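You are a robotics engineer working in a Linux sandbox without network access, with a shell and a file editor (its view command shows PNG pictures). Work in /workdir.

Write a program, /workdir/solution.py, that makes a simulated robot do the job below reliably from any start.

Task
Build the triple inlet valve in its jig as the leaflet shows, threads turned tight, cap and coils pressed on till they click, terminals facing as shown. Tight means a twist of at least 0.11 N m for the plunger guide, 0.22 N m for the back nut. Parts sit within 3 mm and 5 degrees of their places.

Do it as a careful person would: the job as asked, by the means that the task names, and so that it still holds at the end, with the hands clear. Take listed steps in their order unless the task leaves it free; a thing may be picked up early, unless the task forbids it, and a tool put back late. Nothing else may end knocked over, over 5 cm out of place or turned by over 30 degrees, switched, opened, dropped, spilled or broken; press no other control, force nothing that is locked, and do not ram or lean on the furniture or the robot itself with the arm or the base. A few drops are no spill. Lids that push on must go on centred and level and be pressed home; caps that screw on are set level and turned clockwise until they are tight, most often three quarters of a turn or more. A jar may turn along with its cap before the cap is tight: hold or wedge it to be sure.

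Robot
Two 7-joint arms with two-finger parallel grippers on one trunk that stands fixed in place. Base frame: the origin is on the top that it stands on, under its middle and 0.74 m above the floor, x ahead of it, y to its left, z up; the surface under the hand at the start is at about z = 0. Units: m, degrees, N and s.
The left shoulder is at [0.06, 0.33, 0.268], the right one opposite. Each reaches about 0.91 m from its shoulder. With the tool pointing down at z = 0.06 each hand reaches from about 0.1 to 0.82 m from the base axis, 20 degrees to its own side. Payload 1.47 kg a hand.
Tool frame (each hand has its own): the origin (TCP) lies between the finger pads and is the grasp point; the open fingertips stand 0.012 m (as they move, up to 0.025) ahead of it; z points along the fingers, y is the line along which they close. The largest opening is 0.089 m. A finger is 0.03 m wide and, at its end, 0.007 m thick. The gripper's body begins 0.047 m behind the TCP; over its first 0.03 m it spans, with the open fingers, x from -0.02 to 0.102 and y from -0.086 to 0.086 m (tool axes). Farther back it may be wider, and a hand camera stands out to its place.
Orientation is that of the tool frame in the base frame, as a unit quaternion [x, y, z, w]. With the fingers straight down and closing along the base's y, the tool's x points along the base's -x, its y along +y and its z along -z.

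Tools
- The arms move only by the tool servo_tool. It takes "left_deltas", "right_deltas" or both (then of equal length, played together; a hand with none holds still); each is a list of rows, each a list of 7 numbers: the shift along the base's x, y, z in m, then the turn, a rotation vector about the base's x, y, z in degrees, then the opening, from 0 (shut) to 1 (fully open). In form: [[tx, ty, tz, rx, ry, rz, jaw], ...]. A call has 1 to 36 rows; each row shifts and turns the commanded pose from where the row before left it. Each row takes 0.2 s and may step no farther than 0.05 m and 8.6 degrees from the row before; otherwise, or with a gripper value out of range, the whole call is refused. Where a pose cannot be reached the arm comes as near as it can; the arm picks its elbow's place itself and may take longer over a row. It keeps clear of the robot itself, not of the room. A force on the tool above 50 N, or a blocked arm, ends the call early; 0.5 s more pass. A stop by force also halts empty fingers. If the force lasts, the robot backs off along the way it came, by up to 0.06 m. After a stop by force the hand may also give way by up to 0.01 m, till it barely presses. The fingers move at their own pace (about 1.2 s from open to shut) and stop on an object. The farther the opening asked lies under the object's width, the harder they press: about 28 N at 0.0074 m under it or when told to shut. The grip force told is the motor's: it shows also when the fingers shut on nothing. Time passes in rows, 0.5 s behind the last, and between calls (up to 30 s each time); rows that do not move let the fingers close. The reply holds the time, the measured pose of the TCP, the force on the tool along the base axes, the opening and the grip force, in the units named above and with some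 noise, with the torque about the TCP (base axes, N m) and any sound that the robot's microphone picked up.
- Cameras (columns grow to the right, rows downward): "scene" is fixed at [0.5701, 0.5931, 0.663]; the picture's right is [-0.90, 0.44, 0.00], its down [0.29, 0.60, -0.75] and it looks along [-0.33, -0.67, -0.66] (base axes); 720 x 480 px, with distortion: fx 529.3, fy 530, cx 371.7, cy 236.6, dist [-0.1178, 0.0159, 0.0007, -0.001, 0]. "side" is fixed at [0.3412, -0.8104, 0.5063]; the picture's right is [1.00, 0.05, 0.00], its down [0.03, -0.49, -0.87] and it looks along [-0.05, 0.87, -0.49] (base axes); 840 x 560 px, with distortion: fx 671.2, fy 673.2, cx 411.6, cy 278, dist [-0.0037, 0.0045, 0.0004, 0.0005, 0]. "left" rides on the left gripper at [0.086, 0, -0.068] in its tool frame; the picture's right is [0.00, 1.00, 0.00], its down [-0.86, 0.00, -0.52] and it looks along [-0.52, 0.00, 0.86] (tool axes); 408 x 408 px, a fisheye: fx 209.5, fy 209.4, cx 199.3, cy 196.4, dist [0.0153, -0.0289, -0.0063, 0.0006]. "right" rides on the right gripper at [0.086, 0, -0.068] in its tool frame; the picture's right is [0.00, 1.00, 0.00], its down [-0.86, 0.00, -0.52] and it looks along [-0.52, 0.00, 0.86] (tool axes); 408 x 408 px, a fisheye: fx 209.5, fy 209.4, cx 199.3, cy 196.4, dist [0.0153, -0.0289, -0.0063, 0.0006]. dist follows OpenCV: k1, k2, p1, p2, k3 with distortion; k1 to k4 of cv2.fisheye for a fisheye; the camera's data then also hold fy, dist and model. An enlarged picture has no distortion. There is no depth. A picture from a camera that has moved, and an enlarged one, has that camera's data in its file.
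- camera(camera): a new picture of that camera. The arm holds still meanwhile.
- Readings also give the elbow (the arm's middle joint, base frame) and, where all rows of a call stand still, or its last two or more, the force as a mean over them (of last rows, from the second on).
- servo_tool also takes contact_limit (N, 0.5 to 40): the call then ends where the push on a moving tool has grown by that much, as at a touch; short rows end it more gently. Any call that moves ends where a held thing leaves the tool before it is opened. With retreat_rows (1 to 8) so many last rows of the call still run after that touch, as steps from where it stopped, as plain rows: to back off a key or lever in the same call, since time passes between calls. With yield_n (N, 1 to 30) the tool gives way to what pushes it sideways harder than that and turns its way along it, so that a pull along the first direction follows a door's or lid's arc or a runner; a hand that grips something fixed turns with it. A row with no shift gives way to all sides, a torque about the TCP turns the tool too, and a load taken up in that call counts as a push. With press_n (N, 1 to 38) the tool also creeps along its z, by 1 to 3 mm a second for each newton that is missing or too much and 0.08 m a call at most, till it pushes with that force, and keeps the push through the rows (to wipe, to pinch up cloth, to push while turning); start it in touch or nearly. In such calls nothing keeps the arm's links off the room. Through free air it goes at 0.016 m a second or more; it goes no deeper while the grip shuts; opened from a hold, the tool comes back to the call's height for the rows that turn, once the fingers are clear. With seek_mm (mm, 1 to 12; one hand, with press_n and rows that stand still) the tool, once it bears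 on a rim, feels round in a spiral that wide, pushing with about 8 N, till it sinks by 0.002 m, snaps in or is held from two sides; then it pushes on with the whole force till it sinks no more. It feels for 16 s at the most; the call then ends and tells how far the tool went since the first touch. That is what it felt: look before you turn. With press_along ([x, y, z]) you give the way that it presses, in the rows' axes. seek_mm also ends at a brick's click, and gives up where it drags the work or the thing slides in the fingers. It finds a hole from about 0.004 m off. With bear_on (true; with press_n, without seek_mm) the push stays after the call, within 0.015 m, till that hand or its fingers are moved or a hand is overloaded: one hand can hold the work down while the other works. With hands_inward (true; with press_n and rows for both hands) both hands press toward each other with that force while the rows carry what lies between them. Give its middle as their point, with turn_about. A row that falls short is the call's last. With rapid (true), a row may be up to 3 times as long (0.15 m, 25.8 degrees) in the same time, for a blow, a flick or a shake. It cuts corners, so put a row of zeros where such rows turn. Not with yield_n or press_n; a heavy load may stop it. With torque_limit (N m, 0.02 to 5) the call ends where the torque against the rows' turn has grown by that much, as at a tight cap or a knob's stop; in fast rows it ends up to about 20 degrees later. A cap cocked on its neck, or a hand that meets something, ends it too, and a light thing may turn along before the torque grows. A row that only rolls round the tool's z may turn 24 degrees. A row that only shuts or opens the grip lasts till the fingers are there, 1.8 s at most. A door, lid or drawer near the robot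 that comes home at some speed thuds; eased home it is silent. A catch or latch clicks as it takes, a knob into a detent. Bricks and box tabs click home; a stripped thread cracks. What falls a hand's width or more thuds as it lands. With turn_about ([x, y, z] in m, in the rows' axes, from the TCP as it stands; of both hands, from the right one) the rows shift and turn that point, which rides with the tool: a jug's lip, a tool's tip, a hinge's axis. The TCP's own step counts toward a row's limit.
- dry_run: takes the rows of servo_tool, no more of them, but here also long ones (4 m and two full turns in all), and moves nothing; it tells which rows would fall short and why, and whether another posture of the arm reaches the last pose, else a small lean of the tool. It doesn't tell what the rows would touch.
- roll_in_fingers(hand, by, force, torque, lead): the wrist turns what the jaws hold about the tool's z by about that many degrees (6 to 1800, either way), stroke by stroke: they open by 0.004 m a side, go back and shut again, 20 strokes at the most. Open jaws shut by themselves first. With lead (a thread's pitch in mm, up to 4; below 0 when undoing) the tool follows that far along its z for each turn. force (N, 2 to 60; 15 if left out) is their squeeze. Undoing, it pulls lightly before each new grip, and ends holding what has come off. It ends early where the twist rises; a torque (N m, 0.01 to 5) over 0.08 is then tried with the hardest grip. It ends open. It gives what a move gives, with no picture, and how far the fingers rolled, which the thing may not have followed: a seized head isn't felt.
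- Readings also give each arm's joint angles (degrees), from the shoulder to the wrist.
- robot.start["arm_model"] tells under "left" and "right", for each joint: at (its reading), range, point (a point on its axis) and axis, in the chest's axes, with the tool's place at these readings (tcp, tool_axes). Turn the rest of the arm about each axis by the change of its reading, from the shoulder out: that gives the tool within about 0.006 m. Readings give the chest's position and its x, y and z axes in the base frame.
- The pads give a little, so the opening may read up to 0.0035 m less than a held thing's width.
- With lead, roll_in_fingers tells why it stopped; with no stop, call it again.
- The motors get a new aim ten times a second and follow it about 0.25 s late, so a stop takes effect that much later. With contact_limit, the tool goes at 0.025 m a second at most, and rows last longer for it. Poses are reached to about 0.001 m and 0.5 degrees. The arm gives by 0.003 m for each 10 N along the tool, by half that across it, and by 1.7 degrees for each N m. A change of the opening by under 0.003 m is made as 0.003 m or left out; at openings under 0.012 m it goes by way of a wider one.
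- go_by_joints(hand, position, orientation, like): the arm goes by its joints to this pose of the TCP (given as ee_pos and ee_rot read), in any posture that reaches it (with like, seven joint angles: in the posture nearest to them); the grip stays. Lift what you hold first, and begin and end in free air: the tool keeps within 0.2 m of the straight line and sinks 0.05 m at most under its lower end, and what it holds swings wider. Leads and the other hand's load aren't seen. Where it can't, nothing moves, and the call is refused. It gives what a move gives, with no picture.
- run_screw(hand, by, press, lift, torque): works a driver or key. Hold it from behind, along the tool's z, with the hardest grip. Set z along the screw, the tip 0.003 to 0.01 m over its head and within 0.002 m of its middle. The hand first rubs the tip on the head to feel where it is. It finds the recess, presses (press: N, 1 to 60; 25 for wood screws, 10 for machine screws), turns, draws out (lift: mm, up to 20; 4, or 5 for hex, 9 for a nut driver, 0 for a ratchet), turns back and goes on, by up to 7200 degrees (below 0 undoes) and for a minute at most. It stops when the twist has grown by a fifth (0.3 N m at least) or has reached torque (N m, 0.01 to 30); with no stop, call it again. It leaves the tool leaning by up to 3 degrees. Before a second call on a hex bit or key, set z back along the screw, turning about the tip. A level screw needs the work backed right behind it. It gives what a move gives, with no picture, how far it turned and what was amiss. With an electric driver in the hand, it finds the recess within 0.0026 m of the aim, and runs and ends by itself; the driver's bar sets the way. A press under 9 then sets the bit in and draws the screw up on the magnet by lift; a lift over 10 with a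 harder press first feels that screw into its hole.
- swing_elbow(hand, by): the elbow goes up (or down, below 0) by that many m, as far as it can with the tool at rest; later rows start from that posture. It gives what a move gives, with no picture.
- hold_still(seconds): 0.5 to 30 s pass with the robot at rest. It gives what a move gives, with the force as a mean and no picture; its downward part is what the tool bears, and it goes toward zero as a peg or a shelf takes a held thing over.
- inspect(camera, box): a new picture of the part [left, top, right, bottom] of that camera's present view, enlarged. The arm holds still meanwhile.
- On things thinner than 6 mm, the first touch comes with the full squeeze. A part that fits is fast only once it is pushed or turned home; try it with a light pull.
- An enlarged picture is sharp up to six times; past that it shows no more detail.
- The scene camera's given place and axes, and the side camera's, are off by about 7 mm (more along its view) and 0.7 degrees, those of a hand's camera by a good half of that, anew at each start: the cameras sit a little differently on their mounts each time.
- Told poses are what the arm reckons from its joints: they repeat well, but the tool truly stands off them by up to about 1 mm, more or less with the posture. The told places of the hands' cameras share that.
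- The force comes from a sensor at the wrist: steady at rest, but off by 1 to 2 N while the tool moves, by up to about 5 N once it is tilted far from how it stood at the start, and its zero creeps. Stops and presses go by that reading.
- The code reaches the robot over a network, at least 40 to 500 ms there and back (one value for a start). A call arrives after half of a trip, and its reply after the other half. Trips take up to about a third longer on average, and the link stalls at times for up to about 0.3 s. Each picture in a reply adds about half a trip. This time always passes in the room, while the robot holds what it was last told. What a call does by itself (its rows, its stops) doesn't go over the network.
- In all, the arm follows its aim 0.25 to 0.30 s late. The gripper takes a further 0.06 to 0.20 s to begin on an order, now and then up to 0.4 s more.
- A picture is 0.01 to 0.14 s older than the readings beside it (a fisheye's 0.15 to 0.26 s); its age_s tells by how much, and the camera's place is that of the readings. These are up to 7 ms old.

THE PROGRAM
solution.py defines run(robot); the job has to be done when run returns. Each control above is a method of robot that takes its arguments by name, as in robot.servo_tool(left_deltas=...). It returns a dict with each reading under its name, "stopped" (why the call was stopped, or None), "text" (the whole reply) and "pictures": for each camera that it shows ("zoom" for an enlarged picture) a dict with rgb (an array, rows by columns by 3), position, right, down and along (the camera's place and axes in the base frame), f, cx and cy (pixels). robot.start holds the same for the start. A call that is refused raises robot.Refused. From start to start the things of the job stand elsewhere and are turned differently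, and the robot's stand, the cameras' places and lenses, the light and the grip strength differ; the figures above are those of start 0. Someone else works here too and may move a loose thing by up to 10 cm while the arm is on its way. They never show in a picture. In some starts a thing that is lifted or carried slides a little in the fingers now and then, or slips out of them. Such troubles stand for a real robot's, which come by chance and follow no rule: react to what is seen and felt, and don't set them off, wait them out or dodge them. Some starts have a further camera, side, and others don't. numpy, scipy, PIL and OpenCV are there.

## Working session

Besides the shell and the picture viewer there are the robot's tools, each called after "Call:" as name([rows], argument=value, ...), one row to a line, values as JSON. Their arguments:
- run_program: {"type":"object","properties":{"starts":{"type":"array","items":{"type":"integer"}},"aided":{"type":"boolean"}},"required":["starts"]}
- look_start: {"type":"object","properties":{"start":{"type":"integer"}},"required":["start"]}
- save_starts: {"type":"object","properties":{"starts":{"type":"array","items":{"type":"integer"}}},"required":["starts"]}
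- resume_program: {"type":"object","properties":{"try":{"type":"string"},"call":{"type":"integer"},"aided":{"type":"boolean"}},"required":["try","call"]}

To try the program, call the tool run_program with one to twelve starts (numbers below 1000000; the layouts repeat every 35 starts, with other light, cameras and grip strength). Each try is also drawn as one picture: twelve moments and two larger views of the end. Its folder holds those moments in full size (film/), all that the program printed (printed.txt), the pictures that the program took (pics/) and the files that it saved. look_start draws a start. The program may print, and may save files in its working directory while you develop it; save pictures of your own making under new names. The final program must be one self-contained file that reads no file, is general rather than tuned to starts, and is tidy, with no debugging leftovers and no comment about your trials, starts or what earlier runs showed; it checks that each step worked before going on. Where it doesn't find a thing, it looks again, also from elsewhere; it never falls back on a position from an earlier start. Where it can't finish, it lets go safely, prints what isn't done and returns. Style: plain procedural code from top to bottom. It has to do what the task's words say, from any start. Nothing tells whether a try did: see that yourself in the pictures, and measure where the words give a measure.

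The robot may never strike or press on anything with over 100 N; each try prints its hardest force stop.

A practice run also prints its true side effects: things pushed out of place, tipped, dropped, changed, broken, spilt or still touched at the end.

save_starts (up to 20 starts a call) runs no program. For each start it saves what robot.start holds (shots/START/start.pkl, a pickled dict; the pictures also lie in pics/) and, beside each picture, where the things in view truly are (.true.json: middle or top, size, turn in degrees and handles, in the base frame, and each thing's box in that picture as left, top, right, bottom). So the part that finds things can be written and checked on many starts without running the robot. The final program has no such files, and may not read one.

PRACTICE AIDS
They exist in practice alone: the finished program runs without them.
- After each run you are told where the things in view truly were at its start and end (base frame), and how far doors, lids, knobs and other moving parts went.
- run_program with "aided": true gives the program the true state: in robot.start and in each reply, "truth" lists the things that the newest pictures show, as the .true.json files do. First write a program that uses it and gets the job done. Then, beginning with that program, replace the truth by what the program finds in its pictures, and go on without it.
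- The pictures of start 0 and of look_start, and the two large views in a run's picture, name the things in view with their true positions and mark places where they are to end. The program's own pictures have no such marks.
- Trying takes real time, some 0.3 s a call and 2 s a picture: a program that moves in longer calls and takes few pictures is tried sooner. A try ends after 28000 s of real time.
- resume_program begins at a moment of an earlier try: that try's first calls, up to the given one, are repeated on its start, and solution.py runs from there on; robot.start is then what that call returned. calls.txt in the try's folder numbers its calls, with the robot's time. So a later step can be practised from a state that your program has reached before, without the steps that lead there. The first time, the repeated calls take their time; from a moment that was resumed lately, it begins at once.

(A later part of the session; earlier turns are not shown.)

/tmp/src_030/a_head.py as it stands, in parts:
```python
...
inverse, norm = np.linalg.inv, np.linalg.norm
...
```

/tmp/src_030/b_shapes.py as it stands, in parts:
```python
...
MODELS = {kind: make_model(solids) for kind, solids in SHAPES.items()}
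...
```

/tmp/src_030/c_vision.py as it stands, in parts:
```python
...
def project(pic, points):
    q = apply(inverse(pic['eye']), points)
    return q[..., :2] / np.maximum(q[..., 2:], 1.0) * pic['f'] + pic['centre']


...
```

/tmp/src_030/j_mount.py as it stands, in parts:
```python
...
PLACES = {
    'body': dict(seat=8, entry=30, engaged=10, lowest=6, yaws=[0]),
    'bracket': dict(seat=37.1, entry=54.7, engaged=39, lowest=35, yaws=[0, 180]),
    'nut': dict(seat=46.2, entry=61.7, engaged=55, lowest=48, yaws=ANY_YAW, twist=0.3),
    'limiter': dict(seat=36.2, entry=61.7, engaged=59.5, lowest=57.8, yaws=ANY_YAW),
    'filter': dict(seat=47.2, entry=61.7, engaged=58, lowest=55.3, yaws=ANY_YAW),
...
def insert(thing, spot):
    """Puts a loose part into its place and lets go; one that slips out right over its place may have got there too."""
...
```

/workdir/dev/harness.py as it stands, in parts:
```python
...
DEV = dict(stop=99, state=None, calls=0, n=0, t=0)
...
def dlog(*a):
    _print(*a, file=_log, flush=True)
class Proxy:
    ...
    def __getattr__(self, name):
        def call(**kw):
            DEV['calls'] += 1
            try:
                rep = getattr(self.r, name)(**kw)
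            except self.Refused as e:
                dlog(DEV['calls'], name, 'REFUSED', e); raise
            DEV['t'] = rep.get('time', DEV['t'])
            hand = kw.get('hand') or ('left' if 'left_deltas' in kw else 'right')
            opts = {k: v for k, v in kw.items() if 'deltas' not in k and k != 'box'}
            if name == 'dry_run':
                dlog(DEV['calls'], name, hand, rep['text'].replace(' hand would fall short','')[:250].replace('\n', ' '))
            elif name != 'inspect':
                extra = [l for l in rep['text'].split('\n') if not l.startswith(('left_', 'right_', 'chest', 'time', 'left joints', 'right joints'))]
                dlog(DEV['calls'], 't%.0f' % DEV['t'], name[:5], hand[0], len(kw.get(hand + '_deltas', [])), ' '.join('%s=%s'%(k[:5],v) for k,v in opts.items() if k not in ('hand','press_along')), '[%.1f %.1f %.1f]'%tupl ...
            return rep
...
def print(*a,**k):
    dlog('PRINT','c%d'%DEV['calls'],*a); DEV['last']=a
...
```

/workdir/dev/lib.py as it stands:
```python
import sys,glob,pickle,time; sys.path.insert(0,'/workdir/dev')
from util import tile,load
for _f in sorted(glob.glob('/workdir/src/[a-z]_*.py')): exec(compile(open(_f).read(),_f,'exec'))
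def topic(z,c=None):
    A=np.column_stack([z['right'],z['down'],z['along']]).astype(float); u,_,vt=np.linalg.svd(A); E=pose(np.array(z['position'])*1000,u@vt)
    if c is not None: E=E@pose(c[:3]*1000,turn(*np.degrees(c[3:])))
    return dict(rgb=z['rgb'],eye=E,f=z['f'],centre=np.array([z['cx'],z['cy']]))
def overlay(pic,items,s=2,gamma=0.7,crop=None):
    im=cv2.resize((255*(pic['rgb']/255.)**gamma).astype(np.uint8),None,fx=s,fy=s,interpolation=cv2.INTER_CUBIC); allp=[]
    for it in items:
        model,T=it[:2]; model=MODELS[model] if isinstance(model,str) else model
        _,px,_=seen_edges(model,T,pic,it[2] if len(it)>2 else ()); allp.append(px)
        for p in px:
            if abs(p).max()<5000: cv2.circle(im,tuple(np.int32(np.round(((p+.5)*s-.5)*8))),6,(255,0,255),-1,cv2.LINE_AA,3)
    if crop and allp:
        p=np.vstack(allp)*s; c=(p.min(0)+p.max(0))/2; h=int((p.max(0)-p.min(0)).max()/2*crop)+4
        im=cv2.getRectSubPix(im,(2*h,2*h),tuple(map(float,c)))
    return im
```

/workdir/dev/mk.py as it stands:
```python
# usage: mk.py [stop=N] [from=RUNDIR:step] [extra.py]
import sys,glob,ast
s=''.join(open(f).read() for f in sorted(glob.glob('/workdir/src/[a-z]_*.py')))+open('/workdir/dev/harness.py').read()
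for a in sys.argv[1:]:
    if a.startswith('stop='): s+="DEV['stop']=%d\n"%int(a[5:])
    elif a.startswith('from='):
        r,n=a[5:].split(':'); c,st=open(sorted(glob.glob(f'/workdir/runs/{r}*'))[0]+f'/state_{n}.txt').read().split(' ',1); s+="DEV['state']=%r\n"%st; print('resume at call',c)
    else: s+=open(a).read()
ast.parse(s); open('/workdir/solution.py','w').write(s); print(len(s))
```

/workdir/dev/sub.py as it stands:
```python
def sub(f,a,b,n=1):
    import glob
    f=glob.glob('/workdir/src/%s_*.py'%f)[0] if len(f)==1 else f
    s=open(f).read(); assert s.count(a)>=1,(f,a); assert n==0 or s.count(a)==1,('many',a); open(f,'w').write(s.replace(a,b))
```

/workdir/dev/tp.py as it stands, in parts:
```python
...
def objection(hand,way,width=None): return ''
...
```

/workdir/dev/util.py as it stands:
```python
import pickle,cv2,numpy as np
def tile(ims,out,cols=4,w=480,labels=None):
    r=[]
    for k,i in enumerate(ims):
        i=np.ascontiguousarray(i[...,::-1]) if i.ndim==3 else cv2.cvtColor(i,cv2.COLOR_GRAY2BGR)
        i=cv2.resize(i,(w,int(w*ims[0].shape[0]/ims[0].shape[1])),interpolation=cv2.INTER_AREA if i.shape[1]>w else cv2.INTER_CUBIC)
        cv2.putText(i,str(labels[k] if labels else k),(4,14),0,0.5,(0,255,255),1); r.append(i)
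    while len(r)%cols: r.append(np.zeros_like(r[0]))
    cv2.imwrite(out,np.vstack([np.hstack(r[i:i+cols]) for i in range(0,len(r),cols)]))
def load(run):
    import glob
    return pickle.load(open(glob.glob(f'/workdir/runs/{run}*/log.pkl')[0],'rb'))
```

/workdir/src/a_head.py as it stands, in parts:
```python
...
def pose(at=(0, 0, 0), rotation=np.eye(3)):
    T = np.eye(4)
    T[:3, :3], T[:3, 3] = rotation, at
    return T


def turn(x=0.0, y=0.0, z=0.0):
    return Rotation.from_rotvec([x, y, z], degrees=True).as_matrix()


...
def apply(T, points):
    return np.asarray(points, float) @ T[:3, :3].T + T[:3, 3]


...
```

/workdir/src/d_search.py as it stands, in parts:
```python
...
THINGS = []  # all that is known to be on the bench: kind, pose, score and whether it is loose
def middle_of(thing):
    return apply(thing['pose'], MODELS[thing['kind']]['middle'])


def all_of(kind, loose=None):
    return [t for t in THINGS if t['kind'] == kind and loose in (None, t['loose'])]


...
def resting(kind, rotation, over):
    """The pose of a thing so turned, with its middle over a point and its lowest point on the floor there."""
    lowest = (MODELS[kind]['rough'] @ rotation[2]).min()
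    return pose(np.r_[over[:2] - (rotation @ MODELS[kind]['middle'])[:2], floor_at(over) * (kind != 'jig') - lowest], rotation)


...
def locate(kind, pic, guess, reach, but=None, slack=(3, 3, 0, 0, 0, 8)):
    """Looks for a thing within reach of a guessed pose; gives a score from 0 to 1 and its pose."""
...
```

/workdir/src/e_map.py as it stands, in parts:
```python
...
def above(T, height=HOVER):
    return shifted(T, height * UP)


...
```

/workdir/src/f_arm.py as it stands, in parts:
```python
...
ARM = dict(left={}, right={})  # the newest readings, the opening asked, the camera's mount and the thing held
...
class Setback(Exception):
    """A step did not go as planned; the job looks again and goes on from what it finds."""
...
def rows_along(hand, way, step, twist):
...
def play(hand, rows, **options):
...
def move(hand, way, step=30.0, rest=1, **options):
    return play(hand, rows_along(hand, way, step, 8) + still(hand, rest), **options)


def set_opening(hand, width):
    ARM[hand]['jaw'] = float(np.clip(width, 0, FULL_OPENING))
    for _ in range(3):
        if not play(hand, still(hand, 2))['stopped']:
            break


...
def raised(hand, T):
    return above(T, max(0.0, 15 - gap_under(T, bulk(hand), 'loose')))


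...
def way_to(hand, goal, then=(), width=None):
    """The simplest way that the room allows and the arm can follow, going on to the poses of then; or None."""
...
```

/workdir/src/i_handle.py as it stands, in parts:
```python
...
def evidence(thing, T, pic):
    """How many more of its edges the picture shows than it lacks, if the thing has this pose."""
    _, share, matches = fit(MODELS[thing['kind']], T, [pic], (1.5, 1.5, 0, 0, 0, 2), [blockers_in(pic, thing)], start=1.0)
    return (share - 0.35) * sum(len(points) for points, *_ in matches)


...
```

```bash
cd /workdir; tail -n +91 dev/harness.py; cat dev/rep.sh; cat dev/show.sh; cat src/c_vision.py
```

```text
    pic = _close_up(*a, **k); pic['call'] = DEV['calls']
    pickle.dump(_slim(pic), open('cu_%04d.pkl' % DEV['calls'], 'wb'))
    return pic
def fit(model, T, pics, slack, blockers=None, axes=np.eye(3), start=1.5):
    r = _fit(model, T, pics, slack, blockers, axes, start)
    kind = [k for k, m in MODELS.items() if m is model][0]
    if 'call' in pics[0] and pics[0]['suits']==('small',):
        d = apply(r[0], model['middle']) - apply(T, model['middle'])
        dlog('   fit', pics[0]['call'], kind, 'share %.2f' % r[1], 'moved', (d @ pics[0]['tool'][:3, :3]).round(2), (turn_of(r[0] @ inverse(T)) @ pics[0]['tool'][:3, :3]).round(1), r[0][:3, 3].round(1))
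        pickle.dump((pics[0]['call'], kind, r[0], r[1], [([k for k, m in MODELS.items() if m is b][0], P) for b, P in (blockers[0] if blockers else [])]), open('fits.pkl', 'ab'))
    return r
# usage: rep.sh RUN  -> short report per start
for d in /workdir/runs/$1*; do echo "== $(basename $d) $(grep -E '^END' $d/log.txt)"; grep -E '^(SEAT|LOWER|SLID|PRINT)|seek_mm' $d/log.txt | sed -E -e "s/Setback with the [a-z]*: //; s/PRINT //" -e 's/^[0-9]+ t[0-9]+ .*seek_mm.*/seek/; s/^LOWER (....)[a-z]* (.)[a-z]* foot/\1 \2/; s/^SEAT [a-z]* [a-z]* rise (.*) score 0(.*)/(\1 \2)/' | tr '\n' ' ' | cut -c1-${2:-1500}; echo; done
show () 
{ 
    awk -v a=$2 -v b=$3 '{n=$1+0; if($1 ~ /^[0-9]+$/) c=n} c>=a && c<=b' runs/$1/log.txt | grep -v -E "locate|   fit" | cut -c1-${4:-200}
}

# ---------------------------------------------------------------- finding a shape in pictures

MAT_HUE = np.array([-0.25, -0.16])


def project(pic, points):
    q = apply(inverse(pic['eye']), points)
    return q[..., :2] / np.maximum(q[..., 2:], 1.0) * pic['f'] + pic['centre']


def rays(pic, pixels):
    q = (np.asarray(pixels, float) - pic['centre']) / pic['f']
    return unit(np.concatenate([q, np.ones(q.shape[:-1] + (1,))], -1) @ pic['eye'][:3, :3].T)


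def on_level(pic, pixels, height):
    d, eye = rays(pic, pixels), pic['eye'][:3, 3]
    return eye + d * (height - eye[2]) / np.minimum(d[..., 2:], -1e-3)


def in_frame(pic, pixels, margin=2):
    return ((pixels >= margin) & (pixels <= np.array(pic['rgb'].shape[1::-1]) - 1 - margin)).all(-1)


def mm_per_pixel(pic, point):
    return max(apply(inverse(pic['eye']), point)[2], 1.0) / pic['f']


def colour_maps(rgb):
    """How well each pixel suits each colour, judged against the mat; the map of AIR is the mat itself."""
    smooth = cv2.GaussianBlur(rgb.astype(np.float32), (0, 0), 0.8) + 4
    hue = np.log(smooth[..., [0, 2]] / smooth[..., 1:2])
    mat_hue, mat_level = MAT_HUE, 105.0
    for reach in (0.12, 0.08):
        near = norm(hue - mat_hue, axis=-1) < reach
        if near.mean() > 0.05:
            mat_hue, mat_level = np.median(hue[near], 0), np.median(smooth[..., 1][near])
    a, b = np.moveaxis(hue - mat_hue, -1, 0)
    level = smooth[..., 1] / mat_level

    def over(value, start, full):
        return np.clip((value - start) / (full - start), 0, 1)

    mat = over(np.hypot(a, b), 0.15, 0.08) * over(level, 0.25, 0.4)
    plain = (1 - mat) * over(np.hypot(a - 0.25, b - 0.12), 0.35, 0.22)
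    maps = {AIR: mat, DARK: (1 - 0.4 * mat) * over(level, 0.85, 0.55) * over(np.hypot(a - 0.2, b - 0.1), 0.5, 0.3),
            GREY: plain * over(level, 0.3, 0.5), LIGHT: plain * over(level, 0.45, 0.8),
            RED: over(a, 0.6, 0.9), GREEN: over(a + b, -0.25, -0.5) * over(a, -0.1, -0.25),
            BLUE: over(b, 0.35, 0.6) * over(a, 0.3, 0.1), BRASS: over(a - b, 0.25, 0.45) * over(a, 0.9, 0.6) * over(b, 0.05, -0.1),
            METAL: over(norm(np.log(smooth / (cv2.medianBlur(rgb, 41) + 4.0)), axis=-1), 0.08, 0.3),
            PAPER: plain * over(level, 1.0, 1.2)}
    return np.array([maps[c] for c in range(len(maps))], np.float32)


def edge_maps(rgb):
    """How clear an edge each pixel shows, for each of eight directions of its normal."""
    smooth = cv2.GaussianBlur(np.log(rgb.astype(np.float32) + 25), (0, 0), 0.7)
    gx, gy = cv2.Sobel(smooth, cv2.CV_32F, 1, 0) / 8, cv2.Sobel(smooth, cv2.CV_32F, 0, 1) / 8
    xx, yy, xy = (gx * gx).sum(-1), (gy * gy).sum(-1), (gx * gy).sum(-1)
    strength, angle = np.tanh(np.sqrt(xx + yy) / 0.08), 0.5 * np.arctan2(2 * xy, xx - yy)
    return np.array([strength * np.cos(angle - k * np.pi / 8) ** 8 for k in range(8)], np.float32)


def reduced(pic, factor):
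    """A smaller copy of the picture with its edge and colour maps."""
    size = max(16, int(pic['rgb'].shape[1] * min(factor, 1)))
    factor = size / pic['rgb'].shape[1]
    rgb = cv2.resize(pic['rgb'], None, fx=factor, fy=factor, interpolation=cv2.INTER_AREA)
    maps = np.uint8(255 * np.concatenate([edge_maps(rgb), colour_maps(rgb)]))
    return dict(eye=pic['eye'], f=pic['f'] * factor, centre=(pic['centre'] + 0.5) * factor - 0.5, rgb=rgb,
                maps=np.pad(maps, ((0, 0), (1, 1), (1, 1))))


def unblocked(points, eye, blockers):
    free = np.ones(len(points), bool)
    for model, T in blockers:
        back = inverse(T)
        starts, goal = apply(back, points), apply(back, eye)
        way = unit(goal - starts)
        near = norm(np.cross(model['middle'] - starts, way), axis=1) < model['radius']
        free[near] &= cast(model, starts[near] + way[near], way[near]) == AIR
    return free


def seen_edges(model, T, pic, blockers=(), most=2000):
    """The model's edge points that the picture can show: in the model's frame, as pixels, and their normals."""
    eye = apply(inverse(T), pic['eye'][:3, 3])
    way = unit(eye - model['points'])
    front1, front2 = (way * model['n1']).sum(1) > 0, (way * model['n2']).sum(1) > 0
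    k = np.flatnonzero((front1 != front2) | (model['crease'] & front1))
    k = k[np.linspace(0, len(k) - 1, min(len(k), most)).astype(int)]
    outward = unit(model['n1'][k] * front1[k, None] + model['n2'][k] * front2[k, None])
    outside = model['points'][k] + (outward + 1.5 * way[k]) * model['cell']
    k = k[cast(model, outside, way[k]) == AIR]
    k = k[unblocked(apply(T, model['points'][k]), pic['eye'][:3, 3], blockers)]
    pixels = project(pic, apply(T, model['points'][k]))
    along = unit(project(pic, apply(T, model['points'][k] + 0.1 * unit(np.cross(model['n1'][k], model['n2'][k])))) - pixels)
    return model['points'][k], pixels, along[:, ::-1] * [-1, 1]


def seen_colours(model, T, pic, blockers=()):
    """Pixels on and just around the model, and the colour that each should show."""
    box = project(pic, apply(T, model['rough']))
    low, high = box.min(0), box.max(0)
    step = np.sqrt((high - low).prod() / 300)
    pixels = np.stack(np.meshgrid(*[np.arange(a - 1.5 * step, b + 2 * step, step) for a, b in zip(low, high)]), -1)
    way = rays(pic, pixels.reshape(-1, 2))
    eye = pic['eye'][:3, 3]
    colours = cast(model, apply(inverse(T), eye), way @ T[:3, :3]).reshape(pixels.shape[:2])
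    if model is MODELS['plunger'] and T[2, 2] < 0.5:  # steel looks grey where it faces up
        colours = np.select([colours == METAL, colours == GREY], [GREY, METAL], np.int64(colours))
    keep = ndimage.binary_dilation(colours > 0, iterations=2).ravel()
    depth = np.where(colours.ravel() > 0, norm(apply(T, model['middle']) - eye), (eye[2] + 3) / np.maximum(-way[:, 2], 0.1))
    keep &= unblocked(eye + way * depth[:, None], eye, blockers)
    return pixels.reshape(-1, 2)[keep], colours.ravel()[keep]


def colour_weights(colours):
    """Small patches of a colour count for more than their area."""
    weights = np.bincount(colours, minlength=1)[colours] ** -0.5
    return weights / (weights.sum() + 1e-9)


def agreement(model, T, small, blockers, shifts):
    """How well a reduced picture shows the model's edges and colours, with the model moved by each of the shifts."""
    _, pixels, normals = seen_edges(model, T, small, blockers, 300)
    patches, colours = seen_colours(model, T, small, blockers)
    channels = np.r_[np.round(np.arctan2(normals[:, 1], normals[:, 0]) * 8 / np.pi).astype(int) % 8, 8 + colours]
    weights = np.r_[np.full(len(pixels), 0.5 / max(len(pixels), 1)), 0.5 * colour_weights(colours)].astype(np.float32)
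    middle, maps = apply(T, model['middle']), small['maps']
    moved = np.float32(project(small, middle + shifts) - project(small, middle) + 1.5)
    u, v = (np.float32(np.r_[pixels, patches].T)[..., None] + moved.T[:, None]).astype(np.int32)
    return weights @ maps[channels[:, None], np.clip(v, 0, maps.shape[1] - 1), np.clip(u, 0, maps.shape[2] - 1)] / 255


def slide(model, T, smalls, reach, blockers):
    """Slides the posed model over the ground; gives the best score that the pictures agree on and the pose that has it."""
    step = max(model['radius'] / 26, min(model['radius'] / 13, reach / 6))
    along = step * np.arange(-int(reach / step), int(reach / step) + 1)
    shifts = np.stack(np.meshgrid(along, along, [0.0]), -1).reshape(-1, 3)
    scores = np.mean([agreement(model, T, small, hidden, shifts) for small, hidden in zip(smalls, blockers)], 0)
    return scores.max(), shifted(T, shifts[scores.argmax()])


def edges_across(pic, pixels, normals, reach):
    """Along each normal: the offsets, in pixels, of the edges within reach and how clear they are."""
    smooth = cv2.GaussianBlur(pic['rgb'].astype(np.float32), (0, 0), 0.9)
    offsets = np.arange(-np.ceil(reach) - 2, np.ceil(reach) + 3)
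    line = pixels[:, None] + offsets[:, None] * normals[:, None]
    profile = sum(cv2.remap(smooth, np.float32(line + side * normals[:, None, ::-1] * [-1, 1]), None,
                            cv2.INTER_LINEAR, borderMode=cv2.BORDER_REPLICATE) for side in (-1.5, 0, 1.5)) / 3
    slope = norm(profile[:, 2:] - profile[:, :-2], axis=-1) / 2
    before, here, after = slope[:, :-2], slope[:, 1:-1], slope[:, 2:]
    peak = (here > before) & (here >= after)
    exact = offsets[2:-2] + peak * 0.5 * (before - after) / np.minimum(before - 2 * here + after, -1e-6)
    contrast = np.maximum(here - 0.6, 0) / (profile[:, 2:-2].mean(-1) + 25)
    return exact, peak * np.tanh(contrast / 0.05)


def fit(model, T, pics, slack, blockers=None, axes=np.eye(3), start=1.5):
    """Draws the model's edges onto the pictures' edges. slack is how far the pose may be off along and
    about the axes (0 holds it fast). Gives the pose, the share of edges found, and the matched points."""
    slack = np.array(slack, float)
    free, moved = slack > 0, np.zeros(6)
    for blur in (start, start / 2.5, 0.0):
        middle, views = apply(T, model['middle']), []
        for k, pic in enumerate(pics):
            points, pixels, normals = seen_edges(model, T, pic, blockers[k] if blockers else ())
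            inside = in_frame(pic, pixels, 4)
            if inside.sum() >= 10:
                scale = mm_per_pixel(pic, middle)
                sigma = max(blur / scale, 0.2 / scale, 0.8)
                points, pixels, normals = points[inside], pixels[inside], normals[inside]
                views.append((pic, points, pixels, normals, sigma, *edges_across(pic, pixels, normals, 3 * sigma + 1)))
        if not views:
            return T, 0.0, []
        for _ in range(6):
            H, g, found, matches = np.zeros((6, 6)), np.zeros(6), [], []
            middle = apply(T, model['middle'])
            for pic, points, pixels, normals, sigma, offsets, clear in views:
                here = apply(T, points)
                now = project(pic, here)
                gaps = offsets - ((now - pixels) * normals).sum(1)[:, None]
                votes = clear * np.exp(-0.5 * (gaps / sigma) ** 2)
                total = votes.sum(1)
                gap, weight = (votes * gaps).sum(1) / (total + 1e-9), total / (total + 0.3)
                pull = np.stack([((project(pic, here + 0.01 * e) - now) * normals).sum(1) * 100 for e in axes.T], 1)
                J = np.c_[pull, np.radians(np.cross((here - middle) @ axes, pull))]
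                H += J.T @ (J * weight[:, None]) / sigma ** 2
                g += J.T @ (gap * weight) / sigma ** 2
                found.append(np.minimum(total, 1))
                matches.append((points, now + gap[:, None] * normals, normals, weight))
            prior, step = 10 / slack[free] ** 2, np.zeros(6)
            step[free] = np.linalg.solve(H[np.ix_(free, free)] + np.diag(prior), g[free] - prior * moved[free])
            moved += step
            spin = turn(*axes @ step[3:])
            T = pose(middle + axes @ step[:3] - spin @ middle, spin) @ T
    return T, np.concatenate(found).mean(), matches
```

```bash
cd /workdir; cat > dev/q4.py <<'E'
exec(open('/workdir/dev/lib.py').read())
import re
def fits(d):
    f=open(d+'/fits.pkl','rb')
    while True:
        try: yield pickle.load(f)
        except EOFError: return
res={}
for d in sorted(glob.glob('/workdir/runs/030_*')):
    seen=set()
    for call,kind,T,share,bl in fits(d):
        if kind in('cap','coil','bracket','diaphragm') and call not in seen and T[2,3]<8 and T[2,2]>0.9:
            seen.add(call)
            pic=pickle.load(open(f'{d}/cu_{call:04d}.pkl','rb'))
            m=apply(T,MODELS[kind]['middle'])
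            if pic['tool'][2,3]-m[2]<40 or norm(project(pic,m)-np.array(pic['rgb'].shape[1::-1])/2)>60: continue
            THINGS[:]=[]; thing=dict(kind=kind,pose=T)
            out=[]
            for R in (T[:3,:3],T[:3,:3]@turn(x=180)):
                s,P=locate(kind,pic,resting(kind,R,m),4,thing); out+= [s,evidence(thing,P,pic)]
            print(d[-7:],call,kind,'up %.2f %.0f  flipped %.2f %.0f'%tuple(out))
E
python3 dev/q4.py | sort -k3,3 -s
```

```text
_start1 260 bracket up 0.80 189  flipped 0.66 -38
start11 280 bracket up 0.79 157  flipped 0.63 -44
start12 316 bracket up 0.79 184  flipped 0.66 -37
start17 280 bracket up 0.83 175  flipped 0.64 -22
start30 276 bracket up 0.81 184  flipped 0.60 -93
_start1 464 cap up 0.85 140  flipped 0.67 50
_start1 488 cap up 0.87 163  flipped 0.69 64
start11 436 cap up 0.88 166  flipped 0.71 62
start12 559 cap up 0.20 -95  flipped 0.19 -107
start12 588 cap up 0.85 142  flipped 0.69 66
start12 632 cap up 0.79 68  flipped 0.79 101
start12 669 cap up 0.81 83  flipped 0.78 96
start12 703 cap up 0.78 60  flipped 0.76 93
start12 737 cap up 0.79 69  flipped 0.79 109
start12 775 cap up 0.79 65  flipped 0.78 99
start12 809 cap up 0.79 75  flipped 0.78 111
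start17 581 cap up 0.79 137  flipped 0.72 60
start17 603 cap up 0.80 140  flipped 0.73 64
start17 633 cap up 0.86 155  flipped 0.69 58
start30 426 cap up 0.86 159  flipped 0.70 56
_start1 1096 coil up 0.72 177  flipped 0.67 97
_start1 1128 coil up 0.68 221  flipped 0.65 181
_start1 1155 coil up 0.72 238  flipped 0.66 142
_start1 1187 coil up 0.78 205  flipped 0.75 151
start11 1084 coil up 0.77 181  flipped 0.74 118
start11 1123 coil up 0.75 158  flipped 0.72 112
start11 1165 coil up 0.72 163  flipped 0.75 141
start11 1188 coil up 0.78 204  flipped 0.73 136
start17 496 coil up 0.74 235  flipped 0.68 137
start17 550 coil up 0.72 203  flipped 0.67 110
start17 1130 coil up 0.73 221  flipped 0.67 133
start17 1163 coil up 0.73 144  flipped 0.69 91
start30 1350 coil up 0.76 175  flipped 0.74 131
start30 1392 coil up 0.74 190  flipped 0.72 157
start30 1427 coil up 0.76 171  flipped 0.72 104
_start1 520 diaphragm up 0.80 112  flipped 0.57 13
_start1 559 diaphragm up 0.79 123  flipped 0.60 29
_start1 598 diaphragm up 0.80 103  flipped 0.50 7
_start1 620 diaphragm up 0.78 118  flipped 0.61 27
start11 469 diaphragm up 0.82 120  flipped 0.59 19
start11 510 diaphragm up 0.81 112  flipped 0.57 15
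start11 569 diaphragm up 0.81 127  flipped 0.66 38
start11 591 diaphragm up 0.79 112  flipped 0.59 25
start17 663 diaphragm up 0.78 122  flipped 0.60 21
start17 702 diaphragm up 0.77 118  flipped 0.59 22
start17 741 diaphragm up 0.79 115  flipped 0.56 15
start30 461 diaphragm up 0.80 111  flipped 0.56 7
start30 517 diaphragm up 0.79 112  flipped 0.64 22
start30 542 diaphragm up 0.80 115  flipped 0.56 9
start30 585 diaphragm up 0.78 110  flipped 0.55 16
```

```bash
cd /workdir; python3 -c "
import json
t=json.load(open('shots/12/pics/000_scene.true.json'))
t=t if isinstance(t,list) else t.get('things',t)
for x in t: print({k:v for k,v in x.items() if k!='box'})
" | cut -c1-220 | head -32; ls runs | tail -12
```

```text
{'name': 'triple valve body', 'centre': [0.222, -0.247, 0.031], 'size': [0.13, 0.085, 0.062], 'yaw': 59.0, 'tilt': 0, 'foot_top_z': [0.0, 0.062]}
{'name': 'valve diaphragm', 'centre': [0.372, 0.026, 0.007], 'size': [0.018, 0.018, 0.013], 'yaw': -35.0, 'tilt': 0, 'foot_top_z': [0.0, 0.013]}
{'name': 'valve plunger', 'centre': [0.187, -0.105, 0.015], 'size': [0.008, 0.008, 0.03], 'yaw': -135.0, 'tilt': 0, 'foot_top_z': [0.0, 0.03]}
{'name': 'valve diaphragm', 'centre': [0.366, 0.109, 0.007], 'size': [0.018, 0.018, 0.013], 'yaw': -95.0, 'tilt': 0, 'foot_top_z': [0.0, 0.013]}
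{'name': 'valve diaphragm', 'centre': [0.073, -0.21, 0.007], 'size': [0.018, 0.018, 0.013], 'yaw': -161.0, 'tilt': 0, 'foot_top_z': [0.0, 0.013]}
{'name': 'valve plunger', 'centre': [0.299, -0.106, 0.004], 'size': [0.008, 0.008, 0.03], 'yaw': 92.0, 'tilt': 90, 'foot_top_z': [-0.001, 0.009]}
{'name': 'valve bracket', 'centre': [0.446, -0.344, 0.005], 'size': [0.08, 0.036, 0.009], 'yaw': -137.0, 'tilt': 0, 'foot_top_z': [0.0, 0.009]}
{'name': 'flow limiter', 'centre': [0.201, -0.534, 0.006], 'size': [0.018, 0.018, 0.011], 'yaw': 111.0, 'tilt': 0, 'foot_top_z': [0.0, 0.011]}
{'name': 'basket filter', 'centre': [0.258, -0.359, 0.012], 'size': [0.018, 0.018, 0.023], 'yaw': 117.0, 'tilt': 0, 'foot_top_z': [0.0, 0.023]}
{'name': 'plunger guide', 'centre': [0.224, 0.218, 0.015], 'size': [0.031, 0.031, 0.047], 'yaw': -78.0, 'tilt': 90, 'foot_top_z': [0.0, 0.031]}
{'name': 'valve coil', 'centre': [0.153, -0.546, 0.013], 'size': [0.031, 0.043, 0.026], 'yaw': 8.0, 'tilt': 0, 'foot_top_z': [0.0, 0.026]}
{'name': 'plunger guide', 'centre': [0.131, -0.031, 0.015], 'size': [0.031, 0.031, 0.047], 'yaw': -6.0, 'tilt': 90, 'foot_top_z': [0.0, 0.031]}
{'name': 'valve coil', 'centre': [0.356, -0.46, 0.013], 'size': [0.031, 0.043, 0.026], 'yaw': -151.0, 'tilt': 0, 'foot_top_z': [0.0, 0.026]}
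{'name': 'plunger guide', 'centre': [0.266, -0.039, 0.015], 'size': [0.031, 0.031, 0.047], 'yaw': 9.0, 'tilt': 90, 'foot_top_z': [0.0, 0.031]}
{'name': 'valve coil', 'centre': [0.206, -0.38, 0.013], 'size': [0.031, 0.043, 0.026], 'yaw': -79.0, 'tilt': 0, 'foot_top_z': [0.0, 0.026]}
{'name': 'back nut', 'centre': [0.478, -0.251, 0.005], 'size': [0.038, 0.036, 0.009], 'yaw': 92.0, 'tilt': 0, 'foot_top_z': [0.0, 0.009]}
028_start22
028_start30
028_start33
028_start8
029_start0
030_start1
030_start11
030_start12
030_start17
030_start22
030_start30
031_start17
```

```bash
cd /workdir; python3 - <<'E'
import sys; sys.path.insert(0,'/workdir/dev')
from sub import sub
H='/workdir/dev/harness.py'
sub(H,"            DEV['t'] = rep.get('time', DEV['t'])\n","""            DEV['t'] = rep.get('time', DEV['t'])
            if name == 'inspect': DEV['truth'] = rep.get('truth') or []
""")
open(H,'a').write('''
_look_at=look_at
def look_at(thing,hand):
    odd=thing.get('fallen')
    try: _look_at(thing,hand)
    finally:
        c=[t for t in DEV.get('truth',[]) if thing['kind'] in t['name'] and (thing['kind']!='plunger' or 'guide' not in t['name']) and 'centre' in t]
        if c:
            t=min(c,key=lambda t:norm(1000*np.array(t['centre'])-middle_of(thing))); tilt=np.degrees(np.arccos(np.clip(thing['pose'][2,2],-1,1)))
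            bad=abs(tilt-t['tilt'])>12 or norm(1000*np.array(t['centre'])-middle_of(thing))>6
            dlog('WRONG' if bad else 'LOOK',thing['kind'],'c%d'%DEV['calls'],middle_of(thing).round(),'tilt %.0f'%tilt,'truth',(1000*np.array(t['centre'])).round(),t['tilt'],'fallen'*bool(odd))
''')
E
cat > dev/e8.py <<'E'

_travel,_lower2=travel,lower_onto
def lower_onto(hand,base,spot,facing):
    kind=ARM[hand]['held']['kind']
    rng=DEV.setdefault('rng',np.random.default_rng(int(abs(all_of('jig')[0]['pose'][:2,3]).sum()*10)))
    if kind not in DEV.setdefault('dropped',[]) and not DEV['state']:
        DEV['dropped'].append(kind)
        if rng.random()<0.5:
            goal=base['pose']@pose((*spot,PLACES[kind]['entry']+35),facing)@inverse(ARM[hand]['held']['in_hand'])
            way=way_to(hand,goal)
            if way:
                rows=rows_along(hand,way,30,8); k=int(rng.integers(0,max(1,len(rows)*0.8)))
                if k: play(hand,rows[:k])
                here=ARM[hand]['pose']; tilted=raised(hand,above(here,15)@pose((0,0,0),turn(y=rng.uniform(-25,45),x=rng.uniform(-20,20))))
                if not objection(hand,[here,tilted]): move(hand,[tilted])
                jaw=ARM[hand]['jaw']; set_opening(hand,ARM[hand]['width']+10)
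                dlog('PRINT c%d DROP'%DEV['calls'],kind,ARM[hand]['pose'][:3,3].round())
                move(hand,[above(here,15)]); set_opening(hand,jaw)
                raise Setback('dropped')
    _lower2(hand,base,spot,facing)
E
sed -i "s/\^(SEAT|LOWER|SLID|PRINT)/^(SEAT|LOWER|SLID|PRINT|WRONG)/" dev/rep.sh; python3 dev/mk.py dev/e8.py
```

```text
94265
```

Call:
run_program(starts=[2,5,7,16,20,22], aided=true)

```text
start 2: the program ran to its end; ended at 1775 s after 1389 calls; force stops 0; side effects: none; picture: runs/032_start2/film.png
truly, at the start (base frame, m): triple valve body middle [0.242, -0.094, 0.031], turned 67.0 degrees; valve diaphragm middle [0.327, 0.115, 0.007], turned -44.0 degrees; valve plunger middle [0.146, 0.238, 0.015], turned 4.0 degrees; valve diaphragm middle [0.272, 0.037, 0.007], turned 24.0 degrees; valve plunger middle [0.206, 0.005, 0.015], turned -63.0 degrees; valve diaphragm middle [0.131, 0.115, 0.007], turned -42.0 degrees; valve plunger middle [0.34, 0.234, 0.015], turned 72.0 degrees; valve bracket middle [0.308, -0.258, 0.005], turned -145.0 degrees; flow limiter middle [0.431, -0.39, 0.006], turned -71.0 degrees; basket filter middle [0.169, -0.336, 0.012], turned 124.0 degrees; plunger guide middle [0.168, 0.177, 0.015], turned 129.0 degrees; valve coil middle [0.347, -0.348, 0.013], turned -13.0 degrees; plunger guide middle [0.266, 0.33, 0.015], turned -173.0 degrees; valve coil middle [0.187, -0.276, 0.013], turned -51.0 degrees; plunger guide middle [0.422, 0.171, 0.015], turned 148.0 degrees; valve coil middle [0.135, -0.202, 0.013], turned 137.0 degrees
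truly, at the end (base frame, m): triple valve body middle [0.274, -0.087, 0.038], turned -5.0 degrees; valve diaphragm middle [0.327, 0.115, 0.007], turned -44.0 degrees; valve plunger middle [0.146, 0.238, 0.015], turned 4.0 degrees; valve diaphragm middle [0.272, 0.037, 0.007], turned 24.0 degrees; valve plunger middle [0.206, 0.005, 0.015], turned -63.0 degrees; valve diaphragm middle [0.131, 0.115, 0.007], turned -42.0 degrees; valve plunger middle [0.34, 0.234, 0.015], turned 72.0 degrees; valve bracket middle [0.308, -0.258, 0.005], turned -145.0 degrees; flow limiter middle [0.431, -0.39, 0.006], turned -71.0 degrees; basket filter middle [0.169, -0.336, 0.012], turned 124.0 degrees; plunger guide middle [0.168, 0.177, 0.015], turned 129.0 degrees; valve coil middle [0.347, -0.348, 0.013], turned -13.0 degrees; plunger guide middle [0.266, 0.33, 0.015], turned -173.0 degrees; valve coil middle [0.187, -0.276, 0.013], turned -51.0 degrees; plunger guide middle [0.422, 0.171, 0.015], turned 148.0 degrees; valve coil middle [0.135, -0.202, 0.013], turned 137.0 degrees
Not done: body, bracket, nut, limiter, filter, cap, diaphragm, diaphragm, diaphragm, plunger, plunger, plunger, guide, guide, guide, coil, coil, coil.

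start 5: the program ran to its end; ended at 8263 s after 1881 calls; force stops 0; side effects: none; picture: runs/032_start5/film.png
truly, at the start (base frame, m): triple valve body middle [0.192, -0.04, 0.031], turned 139.0 degrees; valve diaphragm middle [0.397, 0.112, 0.007], turned -41.0 degrees; valve plunger middle [0.423, 0.252, 0.015], turned -40.0 degrees; valve diaphragm middle [0.35, 0.289, 0.007], turned 151.0 degrees; valve plunger middle [0.158, 0.125, 0.015], turned 168.0 degrees; valve diaphragm middle [0.22, 0.141, 0.007], turned 104.0 degrees; valve plunger middle [0.237, 0.059, 0.015], turned 80.0 degrees; valve bracket middle [0.393, -0.21, 0.005], turned -167.0 degrees; flow limiter middle [0.412, -0.312, 0.006], turned 2.0 degrees; basket filter middle [0.373, -0.388, 0.012], turned -133.0 degrees; plunger guide middle [0.462, 0.182, 0.015], turned -60.0 degrees; valve coil middle [0.502, -0.362, 0.013], turned 120.0 degrees; plunger guide middle [0.075, 0.023, 0.015], turned -86.0 degrees; valve coil middle [0.2, -0.417, 0.013], turned -147.0 degrees; plunger guide middle [0.058, 0.159, 0.015], turned -81.0 degrees; valve coil middle [0.272, -0.173, 0.013], turned -148.0 degrees
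truly, at the end (base frame, m): triple valve body middle [0.382, -0.05, 0.039], turned -91.0 degrees; valve diaphragm middle [0.397, 0.112, 0.007], turned -41.0 degrees; valve plunger middle [0.423, 0.252, 0.015], turned -40.0 degrees; valve diaphragm middle [0.35, 0.289, 0.007], turned 151.0 degrees; valve plunger middle [0.158, 0.125, 0.015], turned 168.0 degrees; valve diaphragm middle [0.22, 0.141, 0.007], turned 104.0 degrees; valve plunger middle [0.237, 0.059, 0.015], turned 80.0 degrees; valve bracket middle [0.41, -0.051, 0.05], turned 85.0 degrees; flow limiter middle [0.412, -0.312, 0.006], turned 2.0 degrees; basket filter middle [0.373, -0.388, 0.012], turned -133.0 degrees; plunger guide middle [0.462, 0.182, 0.015], turned -60.0 degrees; valve coil middle [0.502, -0.362, 0.013], turned 120.0 degrees; plunger guide middle [0.075, 0.023, 0.015], turned -86.0 degrees; valve coil middle [0.2, -0.417, 0.013], turned -147.0 degrees; plunger guide middle [0.058, 0.159, 0.015], turned -81.0 degrees; valve coil middle [0.272, -0.173, 0.013], turned -148.0 degrees
Not done: nut, limiter, filter, cap, diaphragm, diaphragm, diaphragm, plunger, plunger, plunger, guide, guide, guide, coil, coil, coil.

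start 7: the program ran to its end; ended at 693 s after 487 calls; force stops 3, the hardest at 60 N; side effects: none; picture: runs/032_start7/film.png
truly, at the start (base frame, m): triple valve body middle [0.147, 0.019, 0.031], turned 69.0 degrees; valve diaphragm middle [0.394, 0.218, 0.007], turned 144.0 degrees; valve plunger middle [0.095, 0.143, 0.015], turned -129.0 degrees; valve diaphragm middle [0.239, 0.106, 0.007], turned 72.0 degrees; valve plunger middle [0.31, 0.185, 0.015], turned 151.0 degrees; valve diaphragm middle [0.198, -0.109, 0.007], turned 106.0 degrees; valve plunger middle [-0.012, 0.202, 0.015], turned 86.0 degrees; valve bracket middle [0.265, -0.37, 0.005], turned -57.0 degrees; flow limiter middle [0.299, -0.122, 0.006], turned 156.0 degrees; basket filter middle [0.113, -0.136, 0.012], turned 173.0 degrees; plunger guide middle [0.284, 0.323, 0.015], turned -130.0 degrees; valve coil middle [0.177, -0.222, 0.013], turned -169.0 degrees; plunger guide middle [0.165, 0.164, 0.015], turned -50.0 degrees; valve coil middle [0.256, -0.212, 0.013], turned 130.0 degrees; plunger guide middle [0.067, 0.232, 0.015], turned 22.0 degrees; valve coil middle [0.321, -0.178, 0.013], turned 178.0 degrees
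truly, at the end (base frame, m): triple valve body middle [0.447, -0.138, 0.037], turned -160.0 degrees; valve diaphragm middle [0.394, 0.218, 0.007], turned 144.0 degrees; valve plunger middle [0.095, 0.143, 0.015], turned -129.0 degrees; valve diaphragm middle [0.239, 0.106, 0.007], turned 72.0 degrees; valve plunger middle [0.31, 0.185, 0.015], turned 151.0 degrees; valve diaphragm middle [0.197, -0.109, 0.007], turned 106.0 degrees; valve bracket middle [0.389, -0.271, 0.005], turned 2.0 degrees; flow limiter middle [0.299, -0.122, 0.006], turned 156.0 degrees; basket filter middle [0.113, -0.136, 0.012], turned 173.0 degrees; plunger guide middle [0.284, 0.323, 0.015], turned -130.0 degrees; valve coil middle [0.177, -0.222, 0.013], turned -169.0 degrees; plunger guide middle [0.165, 0.164, 0.015], turned -50.0 degrees; valve coil middle [0.256, -0.212, 0.013], turned 129.0 degrees; plunger guide middle [0.067, 0.232, 0.015], turned 22.0 degrees; valve coil middle [0.321, -0.178, 0.013], turned 178.0 degrees; back nut middle [0.461, -0.325, 0.005], turned 135.0 degrees
Not done: bracket, nut, limiter, filter, cap, diaphragm, diaphragm, diaphragm, plunger, plunger, plunger, guide, guide, guide, coil, coil, coil.

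start 16: the program ran to its end; ended at 2184 s after 1356 calls; force stops 0; side effects: none; picture: runs/032_start16/film.png
truly, at the start (base frame, m): triple valve body middle [0.245, -0.027, 0.031], turned -87.0 degrees; valve diaphragm middle [0.289, 0.267, 0.007], turned -12.0 degrees; valve plunger middle [0.339, 0.19, 0.015], turned 173.0 degrees; valve diaphragm middle [0.223, 0.202, 0.007], turned -40.0 degrees; valve plunger middle [0.277, -0.131, 0.015], turned -53.0 degrees; valve diaphragm middle [0.227, 0.115, 0.007], turned -44.0 degrees; valve plunger middle [0.511, 0.174, 0.015], turned 43.0 degrees; valve bracket middle [0.113, -0.006, 0.005], turned -75.0 degrees; flow limiter middle [0.388, -0.347, 0.006], turned -150.0 degrees; basket filter middle [0.438, -0.39, 0.012], turned 172.0 degrees; plunger guide middle [0.465, 0.024, 0.012], turned 13.0 degrees; valve coil middle [0.437, -0.262, 0.013], turned 88.0 degrees; plunger guide middle [0.366, 0.107, 0.015], turned -16.0 degrees; valve coil middle [0.166, 0.1, 0.013], turned 70.0 degrees; plunger guide middle [0.099, 0.142, 0.015], turned 100.0 degrees; valve coil middle [0.221, -0.175, 0.013], turned 147.0 degrees
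truly, at the end (base frame, m): triple valve body middle [0.382, -0.05, 0.039], turned -90.0 degrees; valve diaphragm middle [0.355, -0.001, 0.051], turned -54.0 degrees; valve plunger middle [0.355, -0.051, 0.065], turned 142.0 degrees; valve diaphragm middle [0.355, -0.051, 0.051], turned -89.0 degrees; valve plunger middle [0.355, -0.1, 0.065], turned -88.0 degrees; valve diaphragm middle [0.355, -0.1, 0.051], turned -76.0 degrees; valve plunger middle [0.356, -0.001, 0.065], turned 13.0 degrees; valve bracket middle [0.409, -0.051, 0.05], turned -91.0 degrees; flow limiter middle [0.41, -0.051, 0.05], turned -99.0 degrees; basket filter middle [0.41, -0.051, 0.067], turned -135.0 degrees; plunger guide middle [0.355, -0.1, 0.066], turned 50.0 degrees; valve coil middle [0.349, -0.05, 0.073], turned -90.0 degrees; plunger guide middle [0.355, -0.05, 0.066], turned 76.0 degrees; valve coil middle [0.349, 0.0, 0.073], turned -90.0 degrees; plunger guide middle [0.355, 0.0, 0.066], turned 98.0 degrees; valve coil middle [0.348, -0.1, 0.073], turned -90.0 degrees
The valve is built.

start 20: the program ran to its end; ended at 1209 s after 802 calls; force stops 0; side effects: none; picture: runs/032_start20/film.png
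truly, at the start (base frame, m): triple valve body middle [0.216, 0.048, 0.031], turned -154.0 degrees; valve diaphragm middle [0.335, 0.275, 0.007], turned -4.0 degrees; valve plunger middle [0.378, 0.067, 0.021], turned -134.0 degrees; valve diaphragm middle [0.103, 0.157, 0.007], turned -25.0 degrees; valve plunger middle [0.399, 0.139, 0.021], turned -33.0 degrees; valve diaphragm middle [0.223, 0.43, 0.007], turned 89.0 degrees; valve plunger middle [0.201, 0.211, 0.015], turned -12.0 degrees; valve bracket middle [0.412, -0.064, 0.005], turned -125.0 degrees; flow limiter middle [0.241, 0.18, 0.006], turned -84.0 degrees; basket filter middle [0.358, -0.152, 0.012], turned 113.0 degrees; plunger guide middle [0.458, 0.149, 0.015], turned 75.0 degrees; valve coil middle [0.136, -0.091, 0.013], turned -131.0 degrees; plunger guide middle [0.167, 0.483, 0.015], turned 100.0 degrees; valve coil middle [0.185, -0.295, 0.013], turned -6.0 degrees; plunger guide middle [0.391, 0.49, 0.015], turned -82.0 degrees; valve coil middle [0.058, -0.113, 0.013], turned -39.0 degrees
truly, at the end (base frame, m): triple valve body middle [0.383, 0.1, 0.039], turned -90.0 degrees; valve diaphragm middle [0.383, 0.125, 0.014], turned 23.0 degrees; valve plunger middle [0.267, -0.072, 0.015], turned 158.0 degrees; valve diaphragm middle [0.355, 0.051, 0.051], turned 96.0 degrees; valve plunger middle [0.436, 0.288, 0.015], turned -14.0 degrees; valve diaphragm middle [0.355, 0.1, 0.051], turned 15.0 degrees; valve plunger middle [0.201, 0.211, 0.015], turned -12.0 degrees; valve bracket middle [0.411, 0.101, 0.05], turned -91.0 degrees; flow limiter middle [0.411, 0.1, 0.05], turned -89.0 degrees; basket filter middle [0.41, 0.1, 0.067], turned 130.0 degrees; plunger guide middle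 [0.228, 0.011, 0.024], turned 52.0 degrees; valve coil middle [0.136, -0.091, 0.013], turned -131.0 degrees; plunger guide middle [0.167, 0.483, 0.015], turned 100.0 degrees; valve coil middle [0.185, -0.295, 0.013], turned -6.0 degrees; plunger guide middle [0.391, 0.49, 0.015], turned -82.0 degrees; valve coil middle [0.058, -0.113, 0.013], turned -39.0 degrees
Not done: diaphragm, plunger, plunger, plunger, guide, guide, guide, coil, coil, coil.

start 22: the program ran to its end; ended at 1855 s after 1547 calls; force stops 0; side effects: none; picture: runs/032_start22/film.png
truly, at the start (base frame, m): triple valve body middle [0.156, -0.044, 0.031], turned -87.0 degrees; valve diaphragm middle [0.251, 0.007, 0.007], turned 102.0 degrees; valve plunger middle [0.183, 0.182, 0.015], turned 115.0 degrees; valve diaphragm middle [0.335, 0.155, 0.007], turned -48.0 degrees; valve plunger middle [0.385, -0.019, 0.021], turned -99.0 degrees; valve diaphragm middle [0.385, 0.214, 0.007], turned -160.0 degrees; valve plunger middle [0.273, 0.048, 0.015], turned -158.0 degrees; valve bracket middle [0.417, -0.189, 0.005], turned -37.0 degrees; flow limiter middle [0.334, -0.175, 0.006], turned -84.0 degrees; basket filter middle [0.216, -0.365, 0.012], turned -159.0 degrees; plunger guide middle [0.427, 0.277, 0.015], turned -32.0 degrees; valve coil middle [0.077, -0.209, 0.013], turned -75.0 degrees; plunger guide middle [0.184, 0.361, 0.015], turned -85.0 degrees; valve coil middle [0.437, -0.291, 0.013], turned 167.0 degrees; plunger guide middle [0.064, 0.1, 0.015], turned -42.0 degrees; valve coil middle [0.198, -0.154, 0.013], turned 111.0 degrees
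truly, at the end (base frame, m): triple valve body middle [0.383, 0.0, 0.039], turned -90.0 degrees; valve diaphragm middle [0.251, 0.007, 0.007], turned 102.0 degrees; valve plunger middle [0.183, 0.182, 0.015], turned 115.0 degrees; valve diaphragm middle [0.335, 0.155, 0.007], turned -48.0 degrees; valve plunger middle [0.385, -0.019, 0.021], turned -99.0 degrees; valve diaphragm middle [0.385, 0.214, 0.007], turned -160.0 degrees; valve plunger middle [0.273, 0.048, 0.015], turned -158.0 degrees; valve bracket middle [0.401, -0.057, 0.011], turned 60.0 degrees; flow limiter middle [0.334, -0.175, 0.006], turned -84.0 degrees; basket filter middle [0.216, -0.365, 0.012], turned -159.0 degrees; plunger guide middle [0.427, 0.277, 0.015], turned -32.0 degrees; valve coil middle [0.077, -0.209, 0.013], turned -75.0 degrees; plunger guide middle [0.184, 0.361, 0.015], turned -85.0 degrees; valve coil middle [0.437, -0.291, 0.013], turned 167.0 degrees; plunger guide middle [0.064, 0.1, 0.015], turned -42.0 degrees; valve coil middle [0.198, -0.154, 0.013], turned 111.0 degrees
Not done: bracket, nut, limiter, filter, cap, diaphragm, diaphragm, diaphragm, plunger, plunger, plunger, guide, guide, guide, coil, coil, coil.
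```

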